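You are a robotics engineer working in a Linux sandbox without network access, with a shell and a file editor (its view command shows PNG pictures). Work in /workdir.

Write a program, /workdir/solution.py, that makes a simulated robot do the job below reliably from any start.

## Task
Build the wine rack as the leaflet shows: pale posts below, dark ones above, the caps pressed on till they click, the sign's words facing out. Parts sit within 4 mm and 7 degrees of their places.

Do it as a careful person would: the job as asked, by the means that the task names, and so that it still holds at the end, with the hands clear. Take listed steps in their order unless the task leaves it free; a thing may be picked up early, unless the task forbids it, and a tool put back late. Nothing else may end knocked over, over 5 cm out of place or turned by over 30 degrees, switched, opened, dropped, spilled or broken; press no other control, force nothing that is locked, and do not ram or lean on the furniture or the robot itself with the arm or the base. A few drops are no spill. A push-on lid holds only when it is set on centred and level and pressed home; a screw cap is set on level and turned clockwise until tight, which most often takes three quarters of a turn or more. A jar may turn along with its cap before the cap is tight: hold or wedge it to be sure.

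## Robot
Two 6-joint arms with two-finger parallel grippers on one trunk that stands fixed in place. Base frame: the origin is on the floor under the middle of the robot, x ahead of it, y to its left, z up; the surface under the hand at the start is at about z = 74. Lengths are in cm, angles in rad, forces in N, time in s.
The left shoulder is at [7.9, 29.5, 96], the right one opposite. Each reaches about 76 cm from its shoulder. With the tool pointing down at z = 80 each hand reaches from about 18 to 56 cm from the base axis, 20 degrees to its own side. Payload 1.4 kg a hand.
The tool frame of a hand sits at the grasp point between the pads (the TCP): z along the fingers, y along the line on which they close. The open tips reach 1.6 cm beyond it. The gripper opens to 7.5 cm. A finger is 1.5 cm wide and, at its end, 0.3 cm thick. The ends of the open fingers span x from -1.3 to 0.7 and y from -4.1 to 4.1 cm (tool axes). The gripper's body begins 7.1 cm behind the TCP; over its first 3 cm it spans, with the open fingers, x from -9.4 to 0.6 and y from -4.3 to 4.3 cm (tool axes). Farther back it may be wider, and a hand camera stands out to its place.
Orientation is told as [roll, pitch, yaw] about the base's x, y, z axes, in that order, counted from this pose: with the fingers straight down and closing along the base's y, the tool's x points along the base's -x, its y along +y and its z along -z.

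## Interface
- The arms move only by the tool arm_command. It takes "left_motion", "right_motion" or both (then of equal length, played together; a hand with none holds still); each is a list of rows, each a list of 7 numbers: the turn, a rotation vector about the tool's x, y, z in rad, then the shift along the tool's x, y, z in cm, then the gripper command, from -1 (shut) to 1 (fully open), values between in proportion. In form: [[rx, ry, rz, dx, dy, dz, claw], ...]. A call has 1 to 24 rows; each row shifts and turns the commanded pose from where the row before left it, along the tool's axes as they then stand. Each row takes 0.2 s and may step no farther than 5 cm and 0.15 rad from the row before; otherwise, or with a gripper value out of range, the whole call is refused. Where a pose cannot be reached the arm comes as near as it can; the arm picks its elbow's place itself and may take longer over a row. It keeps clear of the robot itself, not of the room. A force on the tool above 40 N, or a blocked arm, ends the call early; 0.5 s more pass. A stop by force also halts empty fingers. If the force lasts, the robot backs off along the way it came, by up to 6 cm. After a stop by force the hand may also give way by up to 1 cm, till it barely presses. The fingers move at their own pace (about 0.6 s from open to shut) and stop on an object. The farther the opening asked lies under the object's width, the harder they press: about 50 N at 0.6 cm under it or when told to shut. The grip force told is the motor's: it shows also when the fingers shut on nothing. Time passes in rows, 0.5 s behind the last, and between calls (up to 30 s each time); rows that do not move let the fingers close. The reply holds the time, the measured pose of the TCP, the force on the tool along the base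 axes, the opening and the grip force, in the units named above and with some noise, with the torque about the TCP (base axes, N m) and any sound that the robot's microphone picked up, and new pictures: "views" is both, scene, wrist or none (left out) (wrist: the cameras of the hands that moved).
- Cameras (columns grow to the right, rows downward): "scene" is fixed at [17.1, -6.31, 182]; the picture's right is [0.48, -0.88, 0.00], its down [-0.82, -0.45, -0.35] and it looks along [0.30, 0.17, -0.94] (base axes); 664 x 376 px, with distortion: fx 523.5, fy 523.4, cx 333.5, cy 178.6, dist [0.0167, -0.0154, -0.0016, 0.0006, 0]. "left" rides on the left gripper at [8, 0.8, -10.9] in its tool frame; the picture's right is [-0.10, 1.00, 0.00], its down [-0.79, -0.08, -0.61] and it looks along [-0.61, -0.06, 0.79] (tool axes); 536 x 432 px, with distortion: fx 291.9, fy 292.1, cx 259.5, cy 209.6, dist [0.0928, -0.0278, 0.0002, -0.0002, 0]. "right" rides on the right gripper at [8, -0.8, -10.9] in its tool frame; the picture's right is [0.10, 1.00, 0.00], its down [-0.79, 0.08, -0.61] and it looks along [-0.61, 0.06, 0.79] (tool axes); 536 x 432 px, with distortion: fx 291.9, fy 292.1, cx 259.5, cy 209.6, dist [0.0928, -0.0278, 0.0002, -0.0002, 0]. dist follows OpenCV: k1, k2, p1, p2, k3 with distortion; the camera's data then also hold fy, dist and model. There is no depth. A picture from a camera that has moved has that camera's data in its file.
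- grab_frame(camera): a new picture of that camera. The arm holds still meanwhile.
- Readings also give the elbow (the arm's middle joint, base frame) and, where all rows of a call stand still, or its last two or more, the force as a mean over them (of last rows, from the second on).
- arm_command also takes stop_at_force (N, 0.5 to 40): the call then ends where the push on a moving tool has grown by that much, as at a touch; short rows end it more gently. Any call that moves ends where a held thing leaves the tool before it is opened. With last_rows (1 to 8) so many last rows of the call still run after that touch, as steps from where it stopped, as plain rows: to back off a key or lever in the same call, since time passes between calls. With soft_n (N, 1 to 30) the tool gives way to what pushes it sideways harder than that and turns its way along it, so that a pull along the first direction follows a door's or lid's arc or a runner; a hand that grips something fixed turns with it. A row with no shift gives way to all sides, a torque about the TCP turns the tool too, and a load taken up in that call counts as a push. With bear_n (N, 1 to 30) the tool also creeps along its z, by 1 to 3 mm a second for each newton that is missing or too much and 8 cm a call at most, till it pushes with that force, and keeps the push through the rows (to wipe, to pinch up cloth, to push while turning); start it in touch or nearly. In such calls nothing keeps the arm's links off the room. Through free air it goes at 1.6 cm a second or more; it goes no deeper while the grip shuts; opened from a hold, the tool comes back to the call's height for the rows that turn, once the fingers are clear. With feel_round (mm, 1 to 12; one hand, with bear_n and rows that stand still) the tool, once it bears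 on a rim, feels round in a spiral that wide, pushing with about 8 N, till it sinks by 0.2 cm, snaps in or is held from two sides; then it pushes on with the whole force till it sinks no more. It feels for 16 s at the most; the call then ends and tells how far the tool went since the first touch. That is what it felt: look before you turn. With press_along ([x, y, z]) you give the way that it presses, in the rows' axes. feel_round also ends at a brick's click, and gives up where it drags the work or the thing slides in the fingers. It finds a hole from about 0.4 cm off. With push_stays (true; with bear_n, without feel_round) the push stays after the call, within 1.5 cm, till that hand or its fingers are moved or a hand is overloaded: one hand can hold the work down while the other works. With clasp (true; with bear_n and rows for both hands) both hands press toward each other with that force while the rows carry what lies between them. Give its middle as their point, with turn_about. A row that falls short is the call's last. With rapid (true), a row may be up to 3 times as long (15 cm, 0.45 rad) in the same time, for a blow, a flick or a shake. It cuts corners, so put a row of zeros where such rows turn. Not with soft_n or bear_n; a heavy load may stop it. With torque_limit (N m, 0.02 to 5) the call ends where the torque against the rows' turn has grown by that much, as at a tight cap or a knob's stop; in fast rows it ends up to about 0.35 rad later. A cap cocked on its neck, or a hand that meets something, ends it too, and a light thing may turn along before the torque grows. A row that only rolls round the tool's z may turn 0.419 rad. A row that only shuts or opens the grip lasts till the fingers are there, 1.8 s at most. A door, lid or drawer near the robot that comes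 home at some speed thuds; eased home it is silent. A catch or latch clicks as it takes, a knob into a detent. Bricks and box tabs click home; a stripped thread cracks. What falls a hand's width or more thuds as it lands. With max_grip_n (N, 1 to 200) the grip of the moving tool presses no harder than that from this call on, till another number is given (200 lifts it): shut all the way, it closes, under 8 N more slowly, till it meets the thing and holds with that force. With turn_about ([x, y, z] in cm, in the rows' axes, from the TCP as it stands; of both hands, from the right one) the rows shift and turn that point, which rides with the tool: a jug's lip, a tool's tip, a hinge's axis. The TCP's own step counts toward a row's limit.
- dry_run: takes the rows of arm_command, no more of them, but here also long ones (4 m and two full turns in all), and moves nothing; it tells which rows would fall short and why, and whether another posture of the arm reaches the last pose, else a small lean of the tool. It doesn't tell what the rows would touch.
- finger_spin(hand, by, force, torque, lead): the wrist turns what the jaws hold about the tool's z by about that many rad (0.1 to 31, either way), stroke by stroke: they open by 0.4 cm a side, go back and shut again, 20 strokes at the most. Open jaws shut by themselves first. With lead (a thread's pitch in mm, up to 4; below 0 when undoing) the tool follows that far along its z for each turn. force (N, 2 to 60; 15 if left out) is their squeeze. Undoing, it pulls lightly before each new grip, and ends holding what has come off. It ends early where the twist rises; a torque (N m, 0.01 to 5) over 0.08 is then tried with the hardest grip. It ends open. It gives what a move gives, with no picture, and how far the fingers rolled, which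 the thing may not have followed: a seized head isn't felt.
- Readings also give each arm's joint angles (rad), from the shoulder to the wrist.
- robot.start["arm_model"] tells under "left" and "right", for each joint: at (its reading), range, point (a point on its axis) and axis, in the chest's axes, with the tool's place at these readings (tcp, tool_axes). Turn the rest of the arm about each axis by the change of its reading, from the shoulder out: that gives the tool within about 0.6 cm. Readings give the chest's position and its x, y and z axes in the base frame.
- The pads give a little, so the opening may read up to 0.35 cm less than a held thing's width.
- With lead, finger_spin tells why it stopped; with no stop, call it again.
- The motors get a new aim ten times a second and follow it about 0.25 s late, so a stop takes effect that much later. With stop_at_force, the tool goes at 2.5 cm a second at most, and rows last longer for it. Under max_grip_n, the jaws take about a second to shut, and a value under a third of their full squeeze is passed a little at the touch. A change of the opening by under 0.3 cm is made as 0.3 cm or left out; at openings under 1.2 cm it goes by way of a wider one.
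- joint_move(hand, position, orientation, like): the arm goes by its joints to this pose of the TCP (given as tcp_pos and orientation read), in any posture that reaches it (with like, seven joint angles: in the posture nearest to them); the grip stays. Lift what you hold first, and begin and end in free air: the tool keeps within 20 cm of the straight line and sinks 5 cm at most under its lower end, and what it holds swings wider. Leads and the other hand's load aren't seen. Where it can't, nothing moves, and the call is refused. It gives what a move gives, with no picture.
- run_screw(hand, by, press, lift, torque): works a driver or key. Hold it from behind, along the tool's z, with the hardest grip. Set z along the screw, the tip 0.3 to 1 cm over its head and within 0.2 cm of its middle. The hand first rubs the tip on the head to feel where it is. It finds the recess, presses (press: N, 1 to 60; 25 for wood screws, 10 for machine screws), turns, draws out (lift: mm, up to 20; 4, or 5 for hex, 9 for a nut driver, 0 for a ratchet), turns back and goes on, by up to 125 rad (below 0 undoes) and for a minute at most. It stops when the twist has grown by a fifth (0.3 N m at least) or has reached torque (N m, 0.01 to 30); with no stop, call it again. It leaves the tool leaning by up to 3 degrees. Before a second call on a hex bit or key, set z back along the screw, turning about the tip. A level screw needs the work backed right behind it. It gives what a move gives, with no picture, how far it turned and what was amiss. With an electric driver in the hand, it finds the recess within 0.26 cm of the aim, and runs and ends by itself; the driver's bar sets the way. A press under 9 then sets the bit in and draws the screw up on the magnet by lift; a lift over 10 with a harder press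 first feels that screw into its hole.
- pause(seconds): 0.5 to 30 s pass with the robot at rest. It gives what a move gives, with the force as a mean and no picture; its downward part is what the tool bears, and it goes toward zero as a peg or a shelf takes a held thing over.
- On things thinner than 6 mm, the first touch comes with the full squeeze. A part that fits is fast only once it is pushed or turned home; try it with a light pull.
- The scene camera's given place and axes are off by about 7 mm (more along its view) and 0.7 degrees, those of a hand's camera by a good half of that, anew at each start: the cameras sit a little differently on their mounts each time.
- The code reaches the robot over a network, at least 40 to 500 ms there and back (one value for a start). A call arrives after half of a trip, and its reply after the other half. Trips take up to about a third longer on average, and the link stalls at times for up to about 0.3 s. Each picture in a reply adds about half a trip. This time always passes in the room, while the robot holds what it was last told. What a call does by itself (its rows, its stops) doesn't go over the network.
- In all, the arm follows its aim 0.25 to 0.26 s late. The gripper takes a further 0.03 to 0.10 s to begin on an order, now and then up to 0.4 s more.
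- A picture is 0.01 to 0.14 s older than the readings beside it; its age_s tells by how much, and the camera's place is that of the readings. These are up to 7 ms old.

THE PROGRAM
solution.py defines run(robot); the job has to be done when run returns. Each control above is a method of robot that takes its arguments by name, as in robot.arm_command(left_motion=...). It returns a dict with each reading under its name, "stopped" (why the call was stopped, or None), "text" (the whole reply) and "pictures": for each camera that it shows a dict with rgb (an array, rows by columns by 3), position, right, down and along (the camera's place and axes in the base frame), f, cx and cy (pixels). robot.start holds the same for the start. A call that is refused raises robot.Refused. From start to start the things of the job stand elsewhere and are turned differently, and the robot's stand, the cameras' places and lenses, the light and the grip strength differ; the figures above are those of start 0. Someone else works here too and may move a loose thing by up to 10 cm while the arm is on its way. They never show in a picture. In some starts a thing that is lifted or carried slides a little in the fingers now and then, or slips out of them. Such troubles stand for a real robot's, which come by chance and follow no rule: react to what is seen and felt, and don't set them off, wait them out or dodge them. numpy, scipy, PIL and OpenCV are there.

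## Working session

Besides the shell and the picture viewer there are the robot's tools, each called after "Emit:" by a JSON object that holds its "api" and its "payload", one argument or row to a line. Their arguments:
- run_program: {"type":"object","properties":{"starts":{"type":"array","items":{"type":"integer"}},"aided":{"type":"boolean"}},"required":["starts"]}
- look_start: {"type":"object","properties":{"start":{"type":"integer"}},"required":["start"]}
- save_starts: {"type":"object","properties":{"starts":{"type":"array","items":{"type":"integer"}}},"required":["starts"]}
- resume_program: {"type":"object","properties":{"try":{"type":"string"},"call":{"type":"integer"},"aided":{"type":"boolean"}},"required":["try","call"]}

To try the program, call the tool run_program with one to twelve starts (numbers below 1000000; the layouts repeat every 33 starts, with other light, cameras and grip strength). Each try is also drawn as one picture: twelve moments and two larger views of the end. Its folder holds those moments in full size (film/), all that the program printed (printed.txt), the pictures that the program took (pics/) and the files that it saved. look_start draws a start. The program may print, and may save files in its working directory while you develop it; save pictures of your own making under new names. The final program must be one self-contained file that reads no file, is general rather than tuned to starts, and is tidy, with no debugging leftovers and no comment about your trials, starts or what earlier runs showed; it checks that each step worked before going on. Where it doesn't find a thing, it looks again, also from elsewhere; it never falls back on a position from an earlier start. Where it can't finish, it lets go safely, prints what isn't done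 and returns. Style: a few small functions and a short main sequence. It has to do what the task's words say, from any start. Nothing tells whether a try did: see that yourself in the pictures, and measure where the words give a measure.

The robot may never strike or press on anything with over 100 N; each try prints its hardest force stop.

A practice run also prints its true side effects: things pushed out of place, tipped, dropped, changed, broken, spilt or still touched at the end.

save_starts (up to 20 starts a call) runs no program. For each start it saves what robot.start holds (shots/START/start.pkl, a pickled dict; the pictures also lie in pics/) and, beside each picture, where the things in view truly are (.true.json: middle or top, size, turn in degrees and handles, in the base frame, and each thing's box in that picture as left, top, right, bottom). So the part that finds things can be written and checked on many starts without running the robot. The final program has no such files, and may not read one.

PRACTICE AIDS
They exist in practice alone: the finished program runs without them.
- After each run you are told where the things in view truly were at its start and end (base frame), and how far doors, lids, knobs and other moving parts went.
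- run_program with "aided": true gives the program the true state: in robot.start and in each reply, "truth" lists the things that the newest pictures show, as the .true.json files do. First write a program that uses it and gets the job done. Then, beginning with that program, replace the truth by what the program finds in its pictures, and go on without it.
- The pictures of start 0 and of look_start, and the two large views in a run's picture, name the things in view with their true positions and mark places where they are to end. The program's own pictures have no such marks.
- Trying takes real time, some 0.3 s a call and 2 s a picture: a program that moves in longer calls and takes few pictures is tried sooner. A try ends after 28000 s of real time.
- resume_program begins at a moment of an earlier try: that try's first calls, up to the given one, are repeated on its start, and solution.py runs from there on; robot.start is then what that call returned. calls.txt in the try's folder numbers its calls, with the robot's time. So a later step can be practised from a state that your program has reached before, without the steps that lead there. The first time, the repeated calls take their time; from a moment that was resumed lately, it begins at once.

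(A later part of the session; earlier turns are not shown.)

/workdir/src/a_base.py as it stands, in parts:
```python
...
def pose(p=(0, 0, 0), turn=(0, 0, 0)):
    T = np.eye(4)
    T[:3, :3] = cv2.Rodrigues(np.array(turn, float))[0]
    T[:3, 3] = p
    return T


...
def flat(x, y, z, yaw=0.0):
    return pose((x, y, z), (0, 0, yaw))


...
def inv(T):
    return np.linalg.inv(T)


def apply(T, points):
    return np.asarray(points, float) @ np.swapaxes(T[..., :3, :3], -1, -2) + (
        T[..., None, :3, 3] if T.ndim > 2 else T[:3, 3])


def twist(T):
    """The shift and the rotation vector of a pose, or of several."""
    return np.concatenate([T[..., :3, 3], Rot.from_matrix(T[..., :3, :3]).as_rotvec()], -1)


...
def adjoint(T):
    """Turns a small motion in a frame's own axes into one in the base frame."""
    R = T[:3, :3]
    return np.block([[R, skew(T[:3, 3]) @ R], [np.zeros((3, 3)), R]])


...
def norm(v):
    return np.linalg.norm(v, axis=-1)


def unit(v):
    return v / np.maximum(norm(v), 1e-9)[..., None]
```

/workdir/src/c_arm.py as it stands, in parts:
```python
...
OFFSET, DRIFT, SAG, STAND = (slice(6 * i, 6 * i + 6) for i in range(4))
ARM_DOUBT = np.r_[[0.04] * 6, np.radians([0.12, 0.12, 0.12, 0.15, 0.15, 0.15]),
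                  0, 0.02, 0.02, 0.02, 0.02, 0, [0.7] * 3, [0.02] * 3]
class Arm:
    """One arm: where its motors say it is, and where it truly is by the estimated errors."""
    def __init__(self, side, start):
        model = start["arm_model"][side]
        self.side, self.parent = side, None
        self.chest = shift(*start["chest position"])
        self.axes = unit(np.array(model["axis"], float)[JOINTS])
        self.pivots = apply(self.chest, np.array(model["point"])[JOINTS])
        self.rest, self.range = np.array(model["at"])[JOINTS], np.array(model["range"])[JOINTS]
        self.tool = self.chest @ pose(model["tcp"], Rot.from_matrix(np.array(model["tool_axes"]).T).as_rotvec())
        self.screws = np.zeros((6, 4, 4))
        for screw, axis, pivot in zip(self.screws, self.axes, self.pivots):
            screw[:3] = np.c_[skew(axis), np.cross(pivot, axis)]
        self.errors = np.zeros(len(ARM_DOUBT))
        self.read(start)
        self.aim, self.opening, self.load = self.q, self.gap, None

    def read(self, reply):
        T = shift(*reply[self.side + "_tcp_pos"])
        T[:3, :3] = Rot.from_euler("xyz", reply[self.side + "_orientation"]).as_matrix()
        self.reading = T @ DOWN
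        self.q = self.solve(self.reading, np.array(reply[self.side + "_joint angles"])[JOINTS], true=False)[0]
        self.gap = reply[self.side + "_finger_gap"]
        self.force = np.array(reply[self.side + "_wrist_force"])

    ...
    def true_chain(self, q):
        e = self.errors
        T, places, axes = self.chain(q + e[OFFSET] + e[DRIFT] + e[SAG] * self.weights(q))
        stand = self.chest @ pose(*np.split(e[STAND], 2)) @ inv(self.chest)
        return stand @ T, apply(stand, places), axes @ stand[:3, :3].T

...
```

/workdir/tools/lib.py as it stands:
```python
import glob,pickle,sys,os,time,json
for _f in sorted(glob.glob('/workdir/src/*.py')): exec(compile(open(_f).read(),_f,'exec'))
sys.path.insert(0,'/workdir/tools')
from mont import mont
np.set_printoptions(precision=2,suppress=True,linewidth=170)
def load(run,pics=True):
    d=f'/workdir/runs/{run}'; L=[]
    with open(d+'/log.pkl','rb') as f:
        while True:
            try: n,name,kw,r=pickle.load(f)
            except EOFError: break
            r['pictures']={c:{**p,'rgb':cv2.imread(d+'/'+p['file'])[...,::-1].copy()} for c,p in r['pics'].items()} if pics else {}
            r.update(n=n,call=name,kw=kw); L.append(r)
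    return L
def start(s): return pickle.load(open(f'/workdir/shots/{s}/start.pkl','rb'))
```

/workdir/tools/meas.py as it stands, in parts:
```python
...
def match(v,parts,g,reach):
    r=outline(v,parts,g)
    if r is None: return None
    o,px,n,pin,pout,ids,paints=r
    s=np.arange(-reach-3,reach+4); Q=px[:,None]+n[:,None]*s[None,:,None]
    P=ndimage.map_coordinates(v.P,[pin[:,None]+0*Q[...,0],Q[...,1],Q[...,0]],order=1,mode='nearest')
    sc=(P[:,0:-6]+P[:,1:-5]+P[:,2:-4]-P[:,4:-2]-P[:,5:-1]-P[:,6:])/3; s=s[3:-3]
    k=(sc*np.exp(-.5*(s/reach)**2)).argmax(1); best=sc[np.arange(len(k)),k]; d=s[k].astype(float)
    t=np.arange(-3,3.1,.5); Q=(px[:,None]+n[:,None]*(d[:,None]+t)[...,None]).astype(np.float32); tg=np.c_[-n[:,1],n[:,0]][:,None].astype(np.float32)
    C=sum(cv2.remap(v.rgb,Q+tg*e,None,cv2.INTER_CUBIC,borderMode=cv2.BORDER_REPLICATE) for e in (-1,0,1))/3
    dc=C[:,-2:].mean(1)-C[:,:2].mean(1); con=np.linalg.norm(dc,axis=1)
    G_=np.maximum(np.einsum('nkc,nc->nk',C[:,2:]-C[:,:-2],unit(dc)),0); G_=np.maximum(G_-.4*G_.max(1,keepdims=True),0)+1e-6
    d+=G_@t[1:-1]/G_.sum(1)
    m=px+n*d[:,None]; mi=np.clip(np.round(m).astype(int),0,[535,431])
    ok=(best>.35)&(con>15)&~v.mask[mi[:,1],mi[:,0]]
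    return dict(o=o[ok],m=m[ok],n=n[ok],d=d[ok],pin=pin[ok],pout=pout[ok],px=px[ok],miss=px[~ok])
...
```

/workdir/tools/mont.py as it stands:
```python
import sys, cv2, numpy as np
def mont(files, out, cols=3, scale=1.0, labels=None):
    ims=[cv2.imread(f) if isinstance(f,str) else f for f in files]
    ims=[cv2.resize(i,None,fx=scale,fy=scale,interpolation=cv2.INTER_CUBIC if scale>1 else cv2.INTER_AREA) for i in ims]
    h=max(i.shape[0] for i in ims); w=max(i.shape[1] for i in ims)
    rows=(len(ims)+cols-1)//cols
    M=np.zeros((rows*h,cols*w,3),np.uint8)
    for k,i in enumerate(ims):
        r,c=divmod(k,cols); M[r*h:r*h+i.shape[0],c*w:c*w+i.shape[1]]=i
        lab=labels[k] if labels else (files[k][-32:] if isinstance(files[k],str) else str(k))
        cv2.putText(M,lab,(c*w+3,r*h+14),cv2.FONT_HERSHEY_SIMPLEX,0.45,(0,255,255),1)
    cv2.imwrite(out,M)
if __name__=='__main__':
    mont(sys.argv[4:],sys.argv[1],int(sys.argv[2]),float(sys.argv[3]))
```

```bash
cd /workdir && cat > src/b_parts.py <<'E'
# ---------------------------------------------------------------- the kit

TABLE = 74.0
WOOD, DARK, BRASS, BLUE, BLACK, PLAIN = range(6)
BOARD, RAIL, POST, CAP, MAT = 1.55, 2.8, 7.25, 2.3, 0.8  # heights
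DOWEL = 4.4  # a dowel's free length
ROWS, SPAN, SLOT = (-4.8, 7.2), 14.0, -8.6  # the dowels and the sign's slot on the base
LANDS = (-4.2, 4.2)  # where a rail has its full height between the scallops


def slab(x0, x1, y0, y1, z0, z1, nx=1, ny=1):
    xs, ys = np.linspace(x0, x1, nx + 1), np.linspace(y0, y1, ny + 1)
    return [np.array(list(itertools.product(xs[i:i + 2], ys[j:j + 2], (z0, z1))))
            for i in range(nx) for j in range(ny)]


def lathe(profile, x=0.0, y=0.0):
    a = np.arange(20) * np.pi / 10
    return [np.vstack([np.c_[x + r * np.cos(a), y + r * np.sin(a), 0 * a + z] for r, z in profile])]


def painted(pieces, paint, behind=0.0):
    """Convex pieces with their colour, and how much farther back than they lie they are drawn."""
    return [(points, paint, behind) for points in pieces]


def dowel(x, y, z):
    top = z + DOWEL
    return painted(lathe([(0.4, z), (0.4, z + RAIL)], x, y)
                   + lathe([(0.4, z + RAIL), (0.4, top - 0.3), (0.25, top)], x, y), WOOD)


def base_pieces():
    pieces = painted(slab(-16, 16, -9.85, 9.85, 0, BOARD, 6, 4), DARK, 100)
    for x, y in itertools.product((-SPAN, SPAN), ROWS):
        pieces += dowel(x, y, BOARD)
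    for s in (-1, 1):
        pieces += painted(slab(-3.95, 3.95, SLOT + 0.36 * s, SLOT + 0.65 * s, BOARD, BOARD + 1, 3)
                          + slab(3.65 * s, 3.95 * s, SLOT - 0.36, SLOT + 0.36, BOARD, BOARD + 1), BRASS)
    return pieces + painted(slab(-3.65, 3.65, SLOT - 0.36, SLOT + 0.36, BOARD + 1, BOARD + 1, 3), DARK, -1.5)


def rail_pieces():
    u, radius = np.linspace(-2.97, 2.97, 7), 3.98
    xs = np.r_[-15.6, -12.4, u - 8.4, u, u + 8.4, 12.4, 15.6]
    hs = np.r_[RAIL, RAIL, np.tile(RAIL - 1.33 + radius - np.sqrt(radius ** 2 - u ** 2), 3), RAIL, RAIL]
    body = [np.array([(xs[k], y, z) for k in (i, i + 1) for y in (-1.1, 1.1) for z in (0, hs[k])])
            for i in range(len(xs) - 1)]
    return painted(body, WOOD) + painted(lathe([(0.46, RAIL)], -SPAN) + lathe([(0.46, RAIL)], SPAN), DARK, -0.3)


def post_pieces(paint):
    body = sum((lathe([(1.1, POST * i / 3), (1.1, POST * (i + 1) / 3)]) for i in range(3)), [])
    return painted(body, paint) + dowel(0, 0, POST)


class Shape:
    def __init__(self, pieces):
        points, paints, behind = zip(*pieces)
        self.points, self.paints, self.behind = np.vstack(points), np.array(paints), np.array(behind)
        self.ends = np.cumsum([0] + [len(p) for p in points])
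        self.middles = np.array([p.mean(0) for p in points])
        self.level = np.array([np.ptp(p[:, 2]) == 0 for p in points])


SHAPES = {kind: Shape(pieces) for kind, pieces in {
    "base": base_pieces(),
    "rail": rail_pieces(),
    "pale post": post_pieces(WOOD),
    "dark post": post_pieces(DARK),
    "cap": painted(lathe([(1.1, 0)] + [(1.1 * np.cos(a), 1.75 + 0.55 * np.sin(a)) for a in (0, 0.5, 1, 1.5)]), BRASS),
    "sign": painted(slab(-3.5, 3.5, -0.3, 0.3, 0, 1.05, 3) + slab(-3.5, 3.5, -0.3, 0.3, 1.05, 4.2, 3), BLACK),
    "stand": painted(slab(-4.5, 4.5, -2.05, 2.05, 0, 0.4, 2), WOOD, 50)
    + painted(slab(-3.75, 3.75, -0.9, -0.5, 0.4, 1.45, 3) + slab(-3.75, 3.75, 0.5, 0.9, 0.4, 1.45, 3), WOOD),
    "mat": painted(slab(-10.4, 10.4, -9, 9, 0, MAT, 4, 3), BLUE, 100),
}.items()}


class Frame:
    """A pose that is being estimated, given in the frame of its parent (none: the robot's base)."""

    def __init__(self, T, parent=None):
        self.T, self.parent = T, parent

    def world(self):
        return self.T if self.parent is None else self.parent.world() @ self.T

    def slopes(self):
        return adjoint(self.world())

    def state(self):
        return self.T

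    def restore(self, T, step):
        self.T = T @ pose(step[:3], step[3:])


class Part(Frame):
    def __init__(self, kind, T):
        super().__init__(T)
        self.kind, self.shape = kind, SHAPES[kind]
E
cat > src/d_vision.py <<'E'
# ---------------------------------------------------------------- pictures

# Each surface's log(red/green), log(blue/green) and log(green), against the table's: mean and spread.
COLOURS = [(WOOD, (0.33, -0.55, 0.0), (0.07, 0.12, 0.35)),
           (WOOD, (0.22, -0.38, 0.0), (0.06, 0.10, 0.35)),
           (DARK, (0.42, -0.20, -1.1), (0.15, 0.15, 0.35)),
           (DARK, (0.40, -0.40, -1.7), (0.20, 0.30, 0.40)),
           (BRASS, (0.30, -1.40, -0.3), (0.12, 0.40, 0.50)),
           (BLUE, (-0.45, 0.30, -1.1), (0.15, 0.12, 0.40)),
           (BLACK, (0.0, 0.0, -1.4), (0.07, 0.07, 0.45)),
           (PLAIN, (0.0, 0.0, 0.0), (0.04, 0.06, 0.35)),
           (PLAIN, (0.06, -0.25, -0.2), (0.05, 0.08, 0.35)),
           (PLAIN, (-0.35, -0.1, -0.3), (0.08, 0.08, 0.35))]
LOW, STEP, BINS = np.array([-1.0, -2.4, -3.0]), np.array([0.03, 0.05, 0.1]), 66


def colour_table():
    """The chance of each paint for every colour."""
    cells = LOW + STEP * np.stack(np.meshgrid(*[np.arange(BINS)] * 3, indexing="ij"), -1).reshape(-1, 3)
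    table = np.zeros((len(cells), 6))
    for paint, mean, spread in COLOURS:
        table[:, paint] += (1 + (((cells - mean) / spread) ** 2).sum(1) / 3) ** -3 / np.prod(spread)
    return (table / table.sum(1, keepdims=True)).astype(np.float32)


PAINTS = colour_table()


def log_colours(rgb):
    r, g, b = cv2.split(cv2.log(cv2.GaussianBlur(rgb.astype(np.float32), (0, 0), 0.8) + 2))
    return cv2.merge([r - g, b - g, g])


class Camera(Frame):
    """A hand's camera: its mount on the tool, its lens and its colour cast."""

    def __init__(self, arm, picture):
        axes = np.c_[picture["right"], picture["down"], picture["along"]]
        super().__init__(inv(arm.reading) @ pose(picture["position"], Rot.from_matrix(axes).as_rotvec()), arm)
        self.size = picture["rgb"].shape[1::-1]
        self.focus, self.centre = np.array([picture["f"], picture["fy"]]), np.array([picture["cx"], picture["cy"]])
        K = np.vstack([np.c_[np.diag(self.focus), self.centre], [0, 0, 1]])
        self.lens = cv2.initUndistortRectifyMap(K, np.array(picture["dist"]), None, K, self.size, cv2.CV_32FC1)
        inside = cv2.remap(np.ones(self.size[::-1], np.uint8), *self.lens, cv2.INTER_NEAREST)
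        self.outside = cv2.erode(inside, np.ones((5, 5)), borderValue=0) == 0
        self.white = None

    def balance(self, pictures):
        """Takes the table's colour as white: what is bright and has the hue of the grey gripper."""
        samples = []
        for picture in pictures:
            colours = log_colours(picture["rgb"])
            grey = colours[-60:-10, 180:350].mean((0, 1))
            colours = colours[:200:3, ::3].reshape(-1, 3)
            samples.append(colours[(norm(colours[:, :2] - grey[:2]) < 0.15) & (colours[:, 2] > grey[2] + 0.6)])
        self.white = np.median(np.vstack(samples), 0)

    def project(self, T, points):
        """Pixels and depths of points, for the camera standing at T."""
        local = (points - T[:3, 3]) @ T[:3, :3]
        return local[..., :2] / np.maximum(local[..., 2:], 0.1) * self.focus + self.centre, local[..., 2]


def sample(image, pixels):
    pixels = np.clip(pixels, -1e4, 1e4).astype(np.float32)
    return cv2.remap(image, pixels, None, cv2.INTER_LINEAR, borderMode=cv2.BORDER_REPLICATE)


class View:
    """One picture without its distortion, with the chance of each paint and what the arms hide."""

    def __init__(self, camera, picture, other):
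        self.camera, self.q, self.T = camera, camera.parent.q, camera.world()
        self.rgb = cv2.remap(picture["rgb"].astype(np.float32), *camera.lens, cv2.INTER_CUBIC,
                             borderMode=cv2.BORDER_REPLICATE).clip(0, 255)
        cell = np.clip((log_colours(self.rgb) - camera.white - LOW) / STEP + 0.5, 0, BINS - 1).astype(int)
        self.paint = np.moveaxis(PAINTS[cell @ [BINS * BINS, BINS, 1]], 2, 0).copy()
        self.blind = camera.outside.astype(np.uint8)
        joints = other.true_chain(other.q)[1]
        for point in np.vstack([np.linspace(joints[i], joints[i + 1], 9) for i in (1, 2)]):
            pixel, depth = camera.project(self.T, point)
            if depth > 6:
                cv2.circle(self.blind, pixel.astype(int).tolist(), int(7 * camera.focus[0] / depth), 1, -1)
        black = cv2.morphologyEx((self.paint[BLACK] > 0.5).astype(np.uint8), cv2.MORPH_OPEN, np.ones((5, 5)))
        self.black = cv2.dilate(black, np.ones((5, 5)))

    def outline(self, parts):
        """Points on the parts' outlines that should show as a change of colour."""
        T, size, pieces = self.camera.world(), np.array(self.camera.size), []
        for n, part in enumerate(parts):
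            shape, W = part.shape, part.world()
            pixels, depth = self.camera.project(T, apply(W, shape.points))
            low, high = (f.reduceat(np.c_[pixels, depth], shape.ends[:-1]) for f in (np.minimum, np.maximum))
            away = apply(W, shape.middles) - T[:3, 3]
            shown = (low[:, 2] > 2) & (high[:, :2] > 0).all(1) & (low[:, :2] < size).all(1) & ~part.covered()
            shown &= ~shape.level | (unit(away)[:, 2] < -0.3)
            for i in np.flatnonzero(shown):
                span = slice(shape.ends[i], shape.ends[i + 1])
                hull = cv2.convexHull(pixels[span].astype(np.float32), returnPoints=False)[:, 0]
                pieces.append((norm(away[i] * [1, 1, 1.3]) + shape.behind[i], n, shape.paints[i],
                               np.c_[pixels[span], shape.points[span]][np.r_[hull, hull[0]]]))
        if not pieces:
            return None
        _, owners, paints, rings = zip(*sorted(pieces, key=lambda piece: -piece[0]))
        drawn = np.full(size[::-1], -1, np.int32)
        for i, ring in enumerate(rings):
            cv2.fillConvexPoly(drawn, np.round(ring[:-1, :2] * 16).astype(np.int32), i, 8, 4)
        first, along = np.vstack([r[:-1] for r in rings]), np.vstack([np.diff(r, axis=0) for r in rings])
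        length = np.clip(norm(along[:, :2]), 1e-6, 400)
        reached = np.cumsum(length)
        marks = np.arange(1, reached[-1], 4.0)
        edge = np.searchsorted(reached, marks)
        points = first[edge, 2:] + along[edge, 2:] * (1 - (reached[edge] - marks) / length[edge])[:, None]
        normals = unit(along[edge, :2])[:, ::-1] * [1, -1]
        piece = np.repeat(np.arange(len(rings)), [len(r) - 1 for r in rings])[edge]
        owner, paints = np.array(owners)[piece], np.array(paints + (PLAIN,))
        worlds = np.array([part.world() for part in parts])
        pixels = self.camera.project(T, apply(worlds[owner], points[:, None])[:, 0])[0]

        def at(image, offset):
            x, y = np.clip(np.round(pixels + offset * normals), 0, size - 1).astype(int).T
            return image[y, x]
        paint, beyond = paints[piece], paints[at(drawn, 2)]
        keep = (at(drawn, -1.5) == piece) & (at(drawn, 2) < piece) & (at(self.blind, 0) == 0)
        keep &= (beyond != paint) & (paints[at(drawn, 3.5)] != paint)
        keep &= (at(self.black, 0) == 0) | (paint == BLACK) | (beyond == BLACK)
        return Edges(self, parts, owner[keep], points[keep], normals[keep], paint[keep], beyond[keep])


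class Edges:
    """Outline points of one view, and where along its normal each one is seen."""

    def __init__(self, view, parts, owner, points, normals, paint, beyond):
        self.view, self.parts, self.owner, self.points = view, parts, owner, points
        self.normals, self.paint, self.beyond = normals, paint, beyond
        self.seen, self.good, self.reach = None, None, None

    def place(self):
        """The points' pixels, and how far these move along the normals with a motion of the part."""
        camera = self.view.camera
        T, worlds = camera.world(), np.array([part.world() for part in self.parts])
        X = apply(worlds[self.owner], self.points[:, None])[:, 0]
        pixels, depth = camera.project(T, X)
        push = np.c_[self.normals * camera.focus, -(self.normals * (pixels - camera.centre)).sum(1)]
        push = push / depth[:, None] @ T[:3, :3].T
        return pixels, np.c_[push, np.cross(X, push)]

    def search(self, reach):
        """Finds the step from each point's paint to another, within so many pixels."""
        view, pixels, rows = self.view, self.place()[0], np.arange(len(reach))

        def line(offsets):
            return pixels[:, None] + self.normals[:, None] * offsets[..., None]
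        offsets = np.arange(-int(reach.max()) - 3, int(reach.max()) + 4.0)
        chance = np.zeros((len(rows), len(offsets)))
        for paint in np.unique(self.paint):
            chance[self.paint == paint] = sample(view.paint[paint], line(offsets)[self.paint == paint])
        hidden = sample(view.blind, line(offsets)) + sample(view.black, line(offsets)) * (
            (self.paint != BLACK) & (self.beyond != BLACK))[:, None]
        mean = ndimage.uniform_filter1d(chance, 3)
        step, offsets = (mean[:, 1:-5] - mean[:, 5:-1]) * (hidden[:, 3:-3] == 0), offsets[3:-3]
        share = np.abs(offsets) / reach[:, None]
        best = (step * np.exp(-0.5 * share ** 2) * (share <= 1)).argmax(1)
        fine = np.arange(-3, 3.1, 0.5)
        across = line(offsets[best, None] + fine)
        colours = sum(sample(view.rgb, across + self.normals[:, None, ::-1] * [s, -s]) for s in (-1, 0, 1)) / 3
        change = colours[:, -2:].mean(1) - colours[:, :2].mean(1)
        slope = np.einsum("nkc,nc->nk", colours[:, 2:] - colours[:, :-2], unit(change)).clip(0)
        slope = (slope - 0.4 * slope.max(1, keepdims=True)).clip(0) + 1e-6
        self.seen = line((offsets[best] + slope @ fine[1:-1] / slope.sum(1))[:, None])[:, 0]
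        self.good, self.reach = (step[rows, best] > 0.3) & (share[rows, best] <= 1) & (norm(change) > 12), reach

    def misses(self):
        pixels, slopes = self.place()
        return ((pixels - self.seen) * self.normals).sum(1), slopes
E
cat > src/e_scene.py <<'E'
# ---------------------------------------------------------------- the estimate of arms, cameras and parts

RESTING = np.array([1, 1, 0.03, 0.002, 0.002, 0.05])  # doubt about a part on the table, for 1 cm
MODEL_DOUBT = np.diag([0.015] * 3 + [0.001] * 3) ** 2  # what one picture cannot tell of a part


class Scene:
    """A Kalman filter over the arms' errors, the cameras' mounts and the poses of all parts."""

    def __init__(self):
        self.slots, self.cov, self.parts = {}, np.zeros((0, 0)), []

    def doubt(self, node, spread):
        """Forgets how well a thing is known, and takes this spread instead."""
        if node not in self.slots:
            self.slots[node] = slice(len(self.cov), len(self.cov) + len(spread))
            self.cov = np.pad(self.cov, (0, len(spread)))
        own = self.slots[node]
        self.cov[own], self.cov[:, own] = 0, 0
        self.loosen(node, spread)

    def loosen(self, node, spread):
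        own = self.slots[node]
        self.cov[own, own] += np.diag(np.square(spread))

    def drift(self, arm, before):
        """An arm has moved: the part of its error that depends on the posture fades."""
        kept = np.exp(-norm(arm.q - before) / 0.8 - 0.03)
        fade = np.ones(len(self.cov))
        fade[self.slots[arm]][DRIFT] = kept
        self.cov *= np.outer(fade, fade)
        arm.errors[DRIFT] *= kept
        fresh = np.zeros(len(ARM_DOUBT))
        fresh[DRIFT] = ARM_DOUBT[DRIFT] * np.sqrt(1 - kept ** 2)
        self.loosen(arm, fresh)

    def slopes(self, node):
        """How a thing moves with each number of the estimate."""
        J = np.zeros((6, len(self.cov)))
        while node is not None:
            J[:, self.slots[node]] = node.slopes()
            node = node.parent
        return J

    def links(self, edges):
        """For each part in a view: its points, and how it moves against the camera."""
        camera = self.slopes(edges.view.camera)
        return [(edges.parts[n], edges.owner == n, self.slopes(edges.parts[n]) - camera)
                for n in np.unique(edges.owner)]

    def spread(self, edges):
        """By how many pixels each outline point may be off."""
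        slopes, variance = edges.place()[1], np.zeros(len(edges.owner))
        for _, own, J in self.links(edges):
            variance[own] = ((slopes[own] @ (J @ self.cov @ J.T)) * slopes[own]).sum(1)
        return np.sqrt(variance)

    def equations(self, matches, tolerance, ignore):
        H, b = np.zeros_like(self.cov), np.zeros(len(self.cov))
        for edges in matches:
            miss, slopes = edges.misses()
            scale = np.maximum(0.6, edges.reach * tolerance)
            weight = edges.good / (1 + (miss / scale) ** 2) ** 2 / (1.5 * scale) ** 2
            for part, own, J in self.links(edges):
                if part not in ignore:
                    weighted, frame = slopes[own].T * weight[own], part.slopes()
                    A = weighted @ slopes[own]
                    damp = J.T @ inv(np.eye(6) + A @ frame @ MODEL_DOUBT @ frame.T)
                    H, b = H + damp @ A @ J, b + damp @ weighted @ miss[own]
        return H, b

    def snapshot(self):
        return {node: node.state() for node in self.slots}, self.cov.copy()

    def restore(self, snapshot, step=None):
        states, self.cov = snapshot[0], snapshot[1].copy()
        for node, own in self.slots.items():
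            node.restore(states[node], np.zeros(own.stop - own.start) if step is None else step[own])

    def fit(self, views, ignore=()):
        """Moves the estimate till the outlines lie on the pictures' edges.

        Gives for each part how many outline points should show, and how many of them do."""
        before, step, gain, tally = self.snapshot(), np.zeros(len(self.cov)), np.eye(len(self.cov)), {}
        for shrink in 0.45 ** np.arange(5):
            matches = [view.outline(self.parts) for view in views]
            matches = [edges for edges in matches if edges is not None and len(edges.owner)]
            for edges in matches:
                edges.search(np.maximum(3, shrink * np.minimum(3 * self.spread(edges) + 2, 60)))
            for tolerance in (0.7, 0.35, 0.2):
                H, b = self.equations(matches, tolerance, ignore)
                gain = inv(np.eye(len(H)) + self.cov @ H)
                step = gain @ self.cov @ (H @ step - b)
                self.restore(before, step)
            if all(edges.reach.max() <= 4 for edges in matches):
                break
        self.cov = gain @ self.cov
        self.cov = (self.cov + self.cov.T) / 2
        for edges in matches:
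            edges.view.T, edges.view.edges = edges.view.camera.world(), edges
            hit = edges.good & (np.abs(edges.misses()[0]) < 1.5)
            for part, own, _ in self.links(edges):
                tally[part] = tally.get(part, 0) + np.array([own.sum(), hit[own].sum()])
        return tally
E
python3 - <<'E'
import re
p='/workdir/src/b_parts.py'; s=open(p).read()
s=s.replace('''        self.kind, self.shape = kind, SHAPES[kind]
''','''        self.kind, self.shape = kind, SHAPES[kind]
        self.under = []  # the parts that are set on it

    def covered(self):
        """Which of its pieces lie inside or right under the parts that are set on it."""
        hidden = np.zeros(len(self.shape.paints), bool)
        for other in self.under:
            x, y, z = apply(inv(other.world()) @ self.world(), self.shape.middles).T
            low, high = other.shape.points.min(0), other.shape.points.max(0)
            hidden |= (low[0] < x) & (x < high[0]) & (np.abs(y) < 0.5) & (-0.2 < z) & (z < min(high[2], RAIL) - 0.2)
        return hidden
''')
open(p,'w').write(s)
E
cat >> tools/lib.py <<'E'
def draw(v,z=1,gain=1.3):
    im=cv2.resize(np.clip(v.rgb[...,::-1]*gain,0,255).astype(np.uint8),None,fx=z,fy=z,interpolation=cv2.INTER_CUBIC)
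    e=getattr(v,'edges',None)
    if e is not None:
        px=e.place()[0]; m=e.misses()[0]
        for q,d,g in zip(px,m,e.good): cv2.circle(im,tuple(np.round((q+.5)*z-.5).astype(int).tolist()),1,(255,0,0) if not g else (0,255,0) if abs(d)<1 else (0,0,255),-1)
    return im
KIND={'rack base':'base','scalloped rail':'rail','pale post':'pale post','dark post':'dark post','slate sign':'sign','brass cap':'cap'}
def truths(L):
    T={}
    for d in L:
        for t in d.get('truth') or []:
            if t['name'] in KIND: T[(t['name'],tuple(np.round(t['centre'][:2])))]=(KIND[t['name']],flat(*t['centre'][:2],t['foot_top_z'][0],np.radians(t['yaw'])))
    return list(T.values())
E
cat > tools/t1.py <<'E'
import sys; sys.path.insert(0,'/workdir/tools')
from lib import *
def setup(L):
    sc=Scene(); arms=[Arm(h,L[0]) for h in ('left','right')]; cams=[]
    for a in arms:
        c=Camera(a,L[0]['pictures'][a.side]); c.balance([d['pictures'][a.side] for d in L[:7]]); cams.append(c)
        sc.doubt(a,ARM_DOUBT); sc.doubt(c,[.3]*3+[.006]*3)
    return sc,arms,cams
def shot(sc,arms,cams,d):
    for a in arms:
        q=a.q; a.read(d); sc.drift(a,q)
    return [View(c,d['pictures'][c.parent.side],o) for c,o in zip(cams,arms[::-1])]
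if __name__=='__main__':
  for s in map(int,sys.argv[1:]):
    L=load(f'008_start{s}'); sc,arms,cams=setup(L); tr=truths(L)
    b=Part(*[t for t in tr if t[0]=='base'][0]); sc.parts.append(b); sc.doubt(b,RESTING*[.1,.1,1,1,1,.1])
    ims=[]
    for i in (4,5,1,2,3,6,0):
        t=time.time(); V=shot(sc,arms,cams,L[i]); t1=time.time(); r=[list(sc.fit([v]).values()) for v in V]; print(i,r,round(t1-t,2),round(time.time()-t1,2))
    for k,T in tr:
        if k!='base':
            p=Part(k,T); sc.parts.append(p); sc.doubt(p,RESTING*[.3,.3,1,1,1,.3])
    for i in range(1,7):
        t=time.time(); V=shot(sc,arms,cams,L[i]); r=sc.fit(V); print(i,[round(float(v[1]/v[0]),1) for v in r.values()],round(time.time()-t,2)); ims+=[draw(v) for v in V]
    print(np.array([twist(inv(T)@p.T)[[0,1,5]]*[1,1,57] for p,(k,T) in zip(sc.parts,sorted(tr,key=lambda t:t[0]!='base'))]).T)
    for a,c in zip(arms,cams): print(np.degrees(a.errors[OFFSET]),np.degrees(a.errors[SAG]),a.errors[STAND]*[1,1,1,57,57,57])
    mont(ims[::2]+ims[1::2],'/workdir/view/a.png',4,.85)
E
python3 tools/t1.py 7
```

```text
4 [[array([89, 75])], [array([278, 239])]] 0.06 0.12
5 [[array([44, 29])], [array([238, 215])]] 0.06 0.06
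1 [[array([201, 175])], [array([192, 150])]] 0.08 0.08
2 [[array([185, 151])], [array([139, 119])]] 0.07 0.07
3 [[array([111,  95])], [array([210, 103])]] 0.07 0.05
6 [[], [array([136, 125])]] 0.07 0.03
0 [[array([202, 166])], [array([69, 62])]] 0.06 0.06
1 [0.8, 0.9, 0.9, 0.8, 1.0, 1.0, 0.9, 0.5, 1.0, 0.2, 0.9, 0.8, 0.8, 1.0, 0.8, 0.5] 0.24
2 [0.8, 1.0, 1.0, 0.9, 1.0, 1.0, 0.9, 0.4, 0.7, 0.9, 0.7, 0.9, 0.7, 0.8, 1.0, 0.9] 0.19
3 [0.6, 0.7, 0.7, 0.7, 0.8, 0.7, 0.7, 0.6, 0.9, 0.7, 0.8, 0.7, 0.7, 0.9, 0.8, 0.3] 0.33
4 [0.9, 0.9, 0.9, 0.8, 0.7, 0.6, 0.7, 0.9, 0.8, 1.0] 0.2
5 [0.9, 0.9, 0.8, 0.7, 0.7, 0.7, 0.7] 0.25
6 [0.7, 1.0, 0.9, 0.9, 1.0, 1.0, 0.9, 0.9, 0.4, 1.0, 0.8, 0.7, 0.6, 0.4] 0.2
[[ 0.03 -0.15 -0.13 -0.15 -0.2  -0.19 -0.24  0.08  0.08  0.1   0.12  0.06  0.08  0.09  0.09  0.06]
 [ 0.05 -0.18 -0.2  -0.15  0.    0.06  0.06 -0.02  0.01 -0.03  0.01 -0.01 -0.02 -0.03 -0.03 -0.09]
 [-0.1   0.5  -0.37 -0.38  0.07 -0.13  0.39 -0.02  0.    0.03 -0.   -0.02 -0.01 -0.03 -0.01 -0.19]]
[-1.32  1.   -0.42  2.45  0.1  -3.13] [ 0.   -0.25  0.31  0.79  1.95  0.  ] [ 0.57 -0.42  0.19 -0.04 -0.55 -0.73]
[-0.23 -0.25  0.37  2.02  2.27 -1.16] [ 0.    0.41  0.04  1.18 -0.11  0.  ] [ 0.56  0.02  0.01 -0.03 -0.58  0.96]
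```

View /workdir/view/a.png

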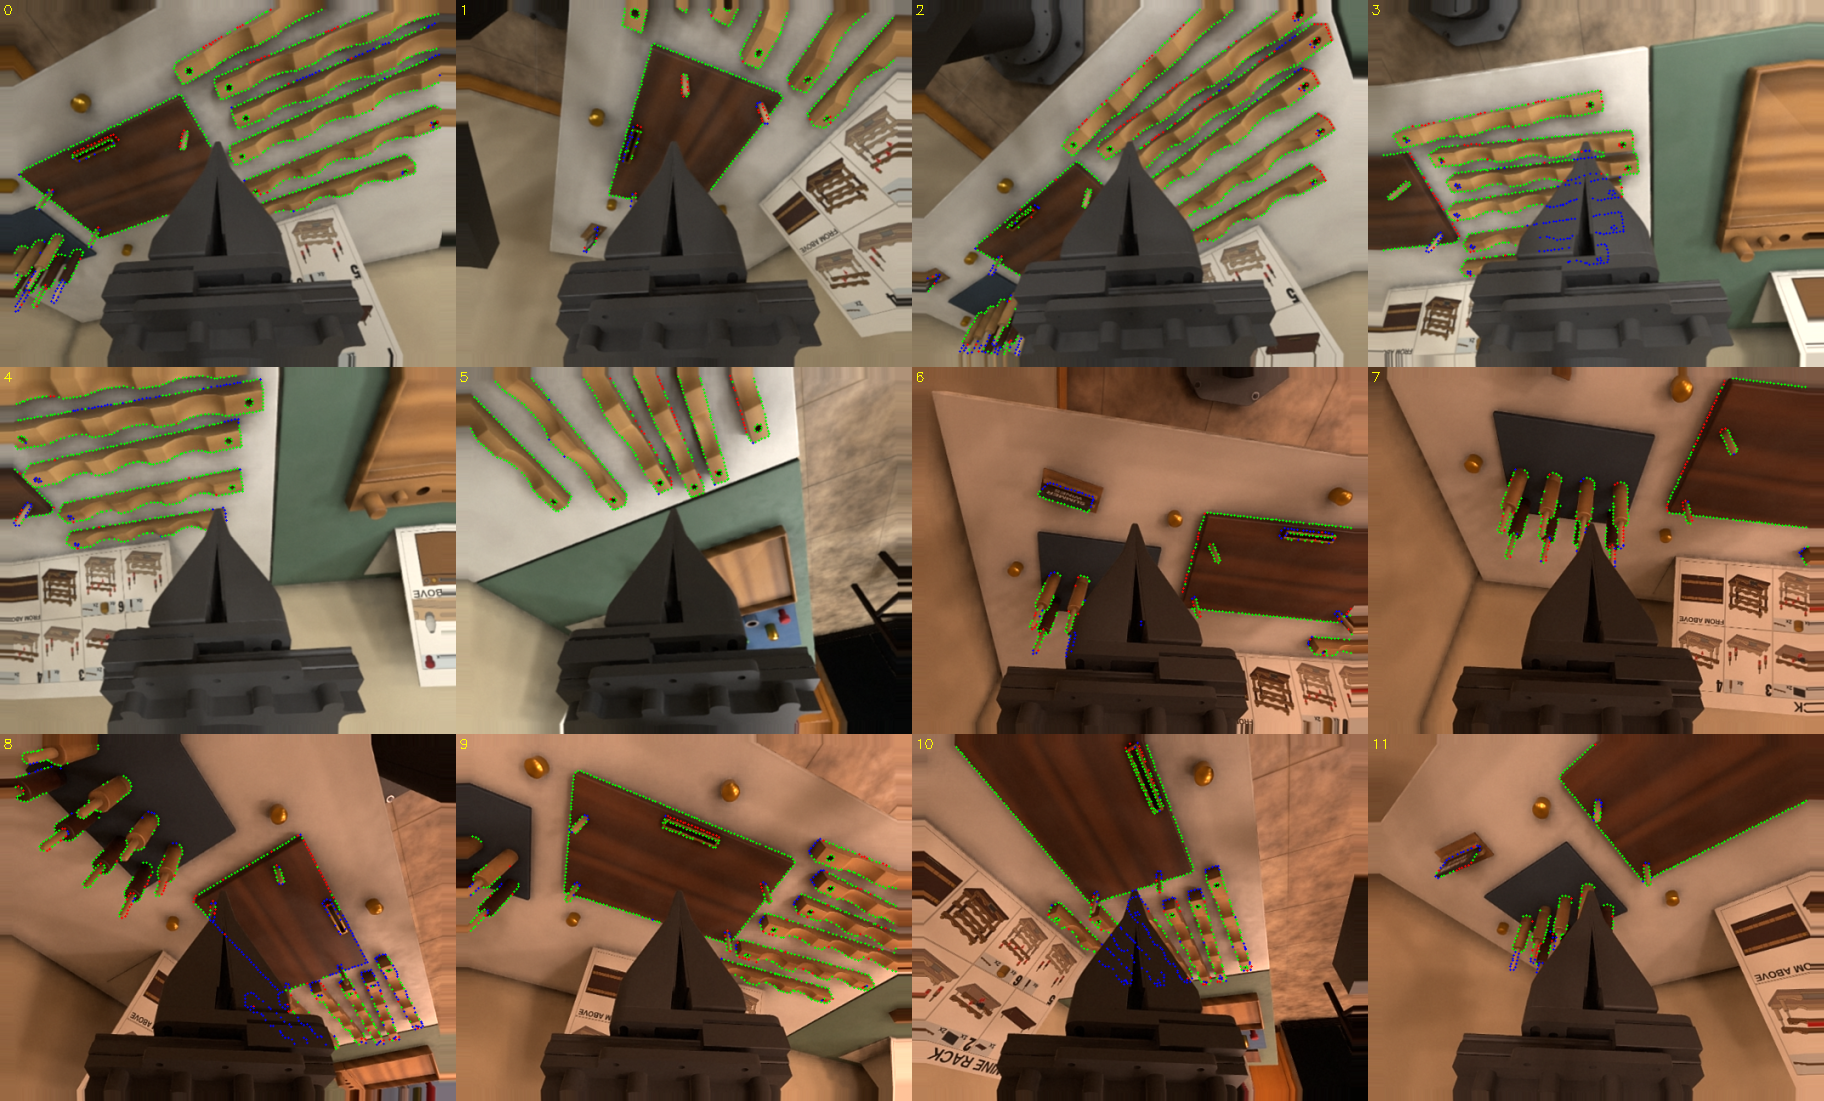

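```bash
cd /workdir && cat > tools/t2.py <<'E'
from t1 import *
out=[]
for s in [0,2,3,4,7,12,13,15,23,29,30,32]:
    L=load(f'008_start{s}'); sc,arms,cams=setup(L); tr=truths(L); M0=[c.T.copy() for c in cams]
    b=Part(*[t for t in tr if t[0]=='base'][0]); sc.parts.append(b); sc.doubt(b,RESTING*[.1,.1,1,1,1,.1])
    for i in (4,5,1,2,3,6,0):
        V=shot(sc,arms,cams,L[i]); r=[list(sc.fit([v]).values()) for v in V]
    for k,T in tr:
        if k!='base':
            p=Part(k,T); sc.parts.append(p); sc.doubt(p,RESTING*[.1,.1,1,1,1,.2])
    VV=[]
    for i in range(1,7):
        V=shot(sc,arms,cams,L[i]); r=sc.fit(V); VV.append(V)
    for h,c in enumerate(cams):
        mx=np.max([cv2.GaussianBlur(V[h].rgb[...,1],(0,0),.7) for V in VV],0)
        dark=(mx<np.exp(c.white[2])*.7).astype(np.uint8); n,lab=cv2.connectedComponents(dark); m=lab==lab[380,260]
        y=np.flatnonzero(m[:,200:320].any(1))[0]; x=200+np.flatnonzero(m[y+2,200:320]).mean()
        res=[]
        for M in (M0[h],c.T):
            d=M[:3,:3]@np.r_[(np.array([x,y-.5])-c.centre)/c.focus,1]; res.append((M[:3,3]+d*(1.6-M[2,3])/d[2])[:2])
        print(s,h,(x,y),*res,np.sqrt(np.diag(sc.cov)[sc.slots[c]])[:3]); out.append(res)
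out=np.array(out); print(out.mean(0),out.std(0))
E
cd tools && python3 t2.py | sed 's/np.float64//; s/np.int64//'; cd ..; python3 - <<'E'
import pickle
L=pickle.load(open('runs/005_start0/log.pkl','rb'))
for i,d in enumerate(L):
    if d['pics']: print(i,list(d['pics']),d.get('left_finger_gap'),d.get('right_finger_gap'),end=' | ')
E
```

```text
0 0 ((256.5), (173)) [ 0.6  -0.03] [ 0.53 -0.08] [0.1  0.15 0.14]
0 1 ((260.5), (178)) [0.32 0.06] [ 0.53 -0.04] [0.1  0.18 0.18]
2 0 ((259.5), (171)) [0.88 0.17] [ 0.51 -0.08] [0.11 0.16 0.16]
2 1 ((253.5), (180)) [ 0.24 -0.29] [ 0.53 -0.04] [0.1  0.17 0.16]
3 0 ((247.5), (171)) [ 0.94 -0.57] [ 0.52 -0.04] [0.09 0.15 0.14]
3 1 ((257.0), (176)) [ 0.53 -0.2 ] [ 0.55 -0.06] [0.1  0.17 0.17]
4 0 ((261.0), (174)) [0.73 0.15] [ 0.73 -0.02] [0.1  0.16 0.15]
4 1 ((266.5), (182)) [0.22 0.36] [0.57 0.1 ] [0.1  0.17 0.17]
7 0 ((255.5), (166)) [1.19 0.03] [ 0.88 -0.01] [0.1  0.15 0.15]
7 1 ((261.5), (184)) [0.06 0.17] [0.9  0.03] [0.1  0.16 0.16]
12 0 ((258.0), (173)) [0.76 0.12] [0.72 0.02] [0.09 0.15 0.14]
12 1 ((263.5), (168)) [0.93 0.2 ] [0.74 0.07] [0.09 0.16 0.16]
13 0 ((262.5), (171)) [0.86 0.26] [0.42 0.03] [0.1  0.16 0.16]
13 1 ((269.5), (171)) [0.85 0.44] [0.78 0.11] [0.1  0.18 0.17]
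15 0 ((261.5), (172)) [0.68 0.18] [0.44 0.03] [0.1  0.16 0.15]
15 1 ((261.5), (179)) [0.3 0.1] [0.67 0.02] [0.1  0.17 0.17]
23 0 ((256.0), (167)) [1.13 0.  ] [ 0.63 -0.05] [0.09 0.16 0.15]
23 1 ((252.0), (178)) [ 0.35 -0.41] [0.65 0.06] [0.1  0.17 0.17]
29 0 ((263.0), (168)) [0.98 0.37] [0.68 0.09] [0.1  0.16 0.15]
29 1 ((258.5), (171)) [ 0.75 -0.05] [0.97 0.02] [0.1  0.17 0.17]
30 0 ((258.5), (183)) [0.03 0.03] [0.61 0.  ] [0.1  0.16 0.15]
30 1 ((256.5), (164)) [ 1.15 -0.23] [ 0.9  -0.14] [0.1  0.16 0.16]
32 0 ((265.5), (176)) [0.42 0.45] [0.25 0.05] [0.1  0.15 0.15]
32 1 ((261.0), (177)) [0.41 0.08] [0.64 0.04] [0.1  0.17 0.17]
[[0.64 0.06]
 [0.64 0.  ]] [[0.34 0.25]
 [0.17 0.06]]
0 ['scene', 'right', 'left'] 7.49 7.49 | 3 ['right'] 7.49 7.49 | 4 ['left'] 7.49 7.49 | 5 ['right'] 7.49 7.49 | 6 ['left'] 2.2 7.49 | 7 ['right'] 2.2 7.49 | 8 ['left'] 0.59 7.49 | 9 ['right'] 0.59 7.49 | 10 ['left'] 3.78 7.49 | 11 ['left'] 0.0 7.49 | 13 ['right'] 7.49 7.49 | 79 ['left'] 3.81 3.81 | 80 ['right'] 3.81 3.81 | 83 ['scene'] 0.73 0.77 | 84 ['scene'] 0.77 0.73 | 85 ['scene'] 0.77 0.73 | 86 ['scene'] 0.77 0.73 | 91 ['left'] 4.44 3.74 | 92 ['left'] 4.44 3.74 | 93 ['scene', 'left'] 4.44 3.74 | 94 ['scene', 'left'] 0.0 3.74 | 95 ['scene', 'left'] 0.0 3.74 | 96 ['scene', 'left'] 0.0 3.74 | 97 ['scene', 'left'] 0.0 3.74 | 
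```

```bash
cd /workdir && cat > tools/t3.py <<'E'
from t1 import *
L=pickle.load(open('/workdir/runs/005_start0/log.pkl','rb')); s0=start(0)
def grip(gap):
    P=[]
    for s in (-1,1):
        f=np.array([(x,y,z) for z,x0,t in ((1.6,-.7,.3),(-4.6,-7.5,2.0),(-6.3,-9.4,2.0)) for x in (x0,.65) for y in (0,t)])
        P.append((f+[0,gap/2,0])*[1,s,1])
    return P+slab(-9.4,.6,-4.3,4.3,-10.1,-6.6)
ims=[]
for h,idx,off in (('left',(4,10,6,8,11),(-.07,-.05)),('right',(3,),(.21,-.1))):
    a=Arm(h,s0); c=Camera(a,s0['pictures'][h]); c.white=np.array([.07,-.1,4.7]); c.T[:2,3]+=np.array(off)+[.11,.05]
    for i in idx:
        rgb=cv2.imread('/workdir/runs/005_start0/'+L[i]['pics'][h]['file'])
        im=cv2.resize(np.clip(cv2.remap(rgb,*c.lens,cv2.INTER_CUBIC)*2.,0,255).astype(np.uint8)[150:],None,fx=1.6,fy=1.6)
        for p in grip(L[i][h+'_finger_gap']):
            px=(c.project(c.T,p)[0]-[0,150])*1.6
            cv2.polylines(im,[cv2.convexHull(px.astype(np.float32)).astype(np.int32)],True,(0,255,0),1)
        ims.append(im)
mont(ims,'/workdir/view/a.png',2,1)
E
cd tools; python3 t3.py
```

```text
(no output)
```

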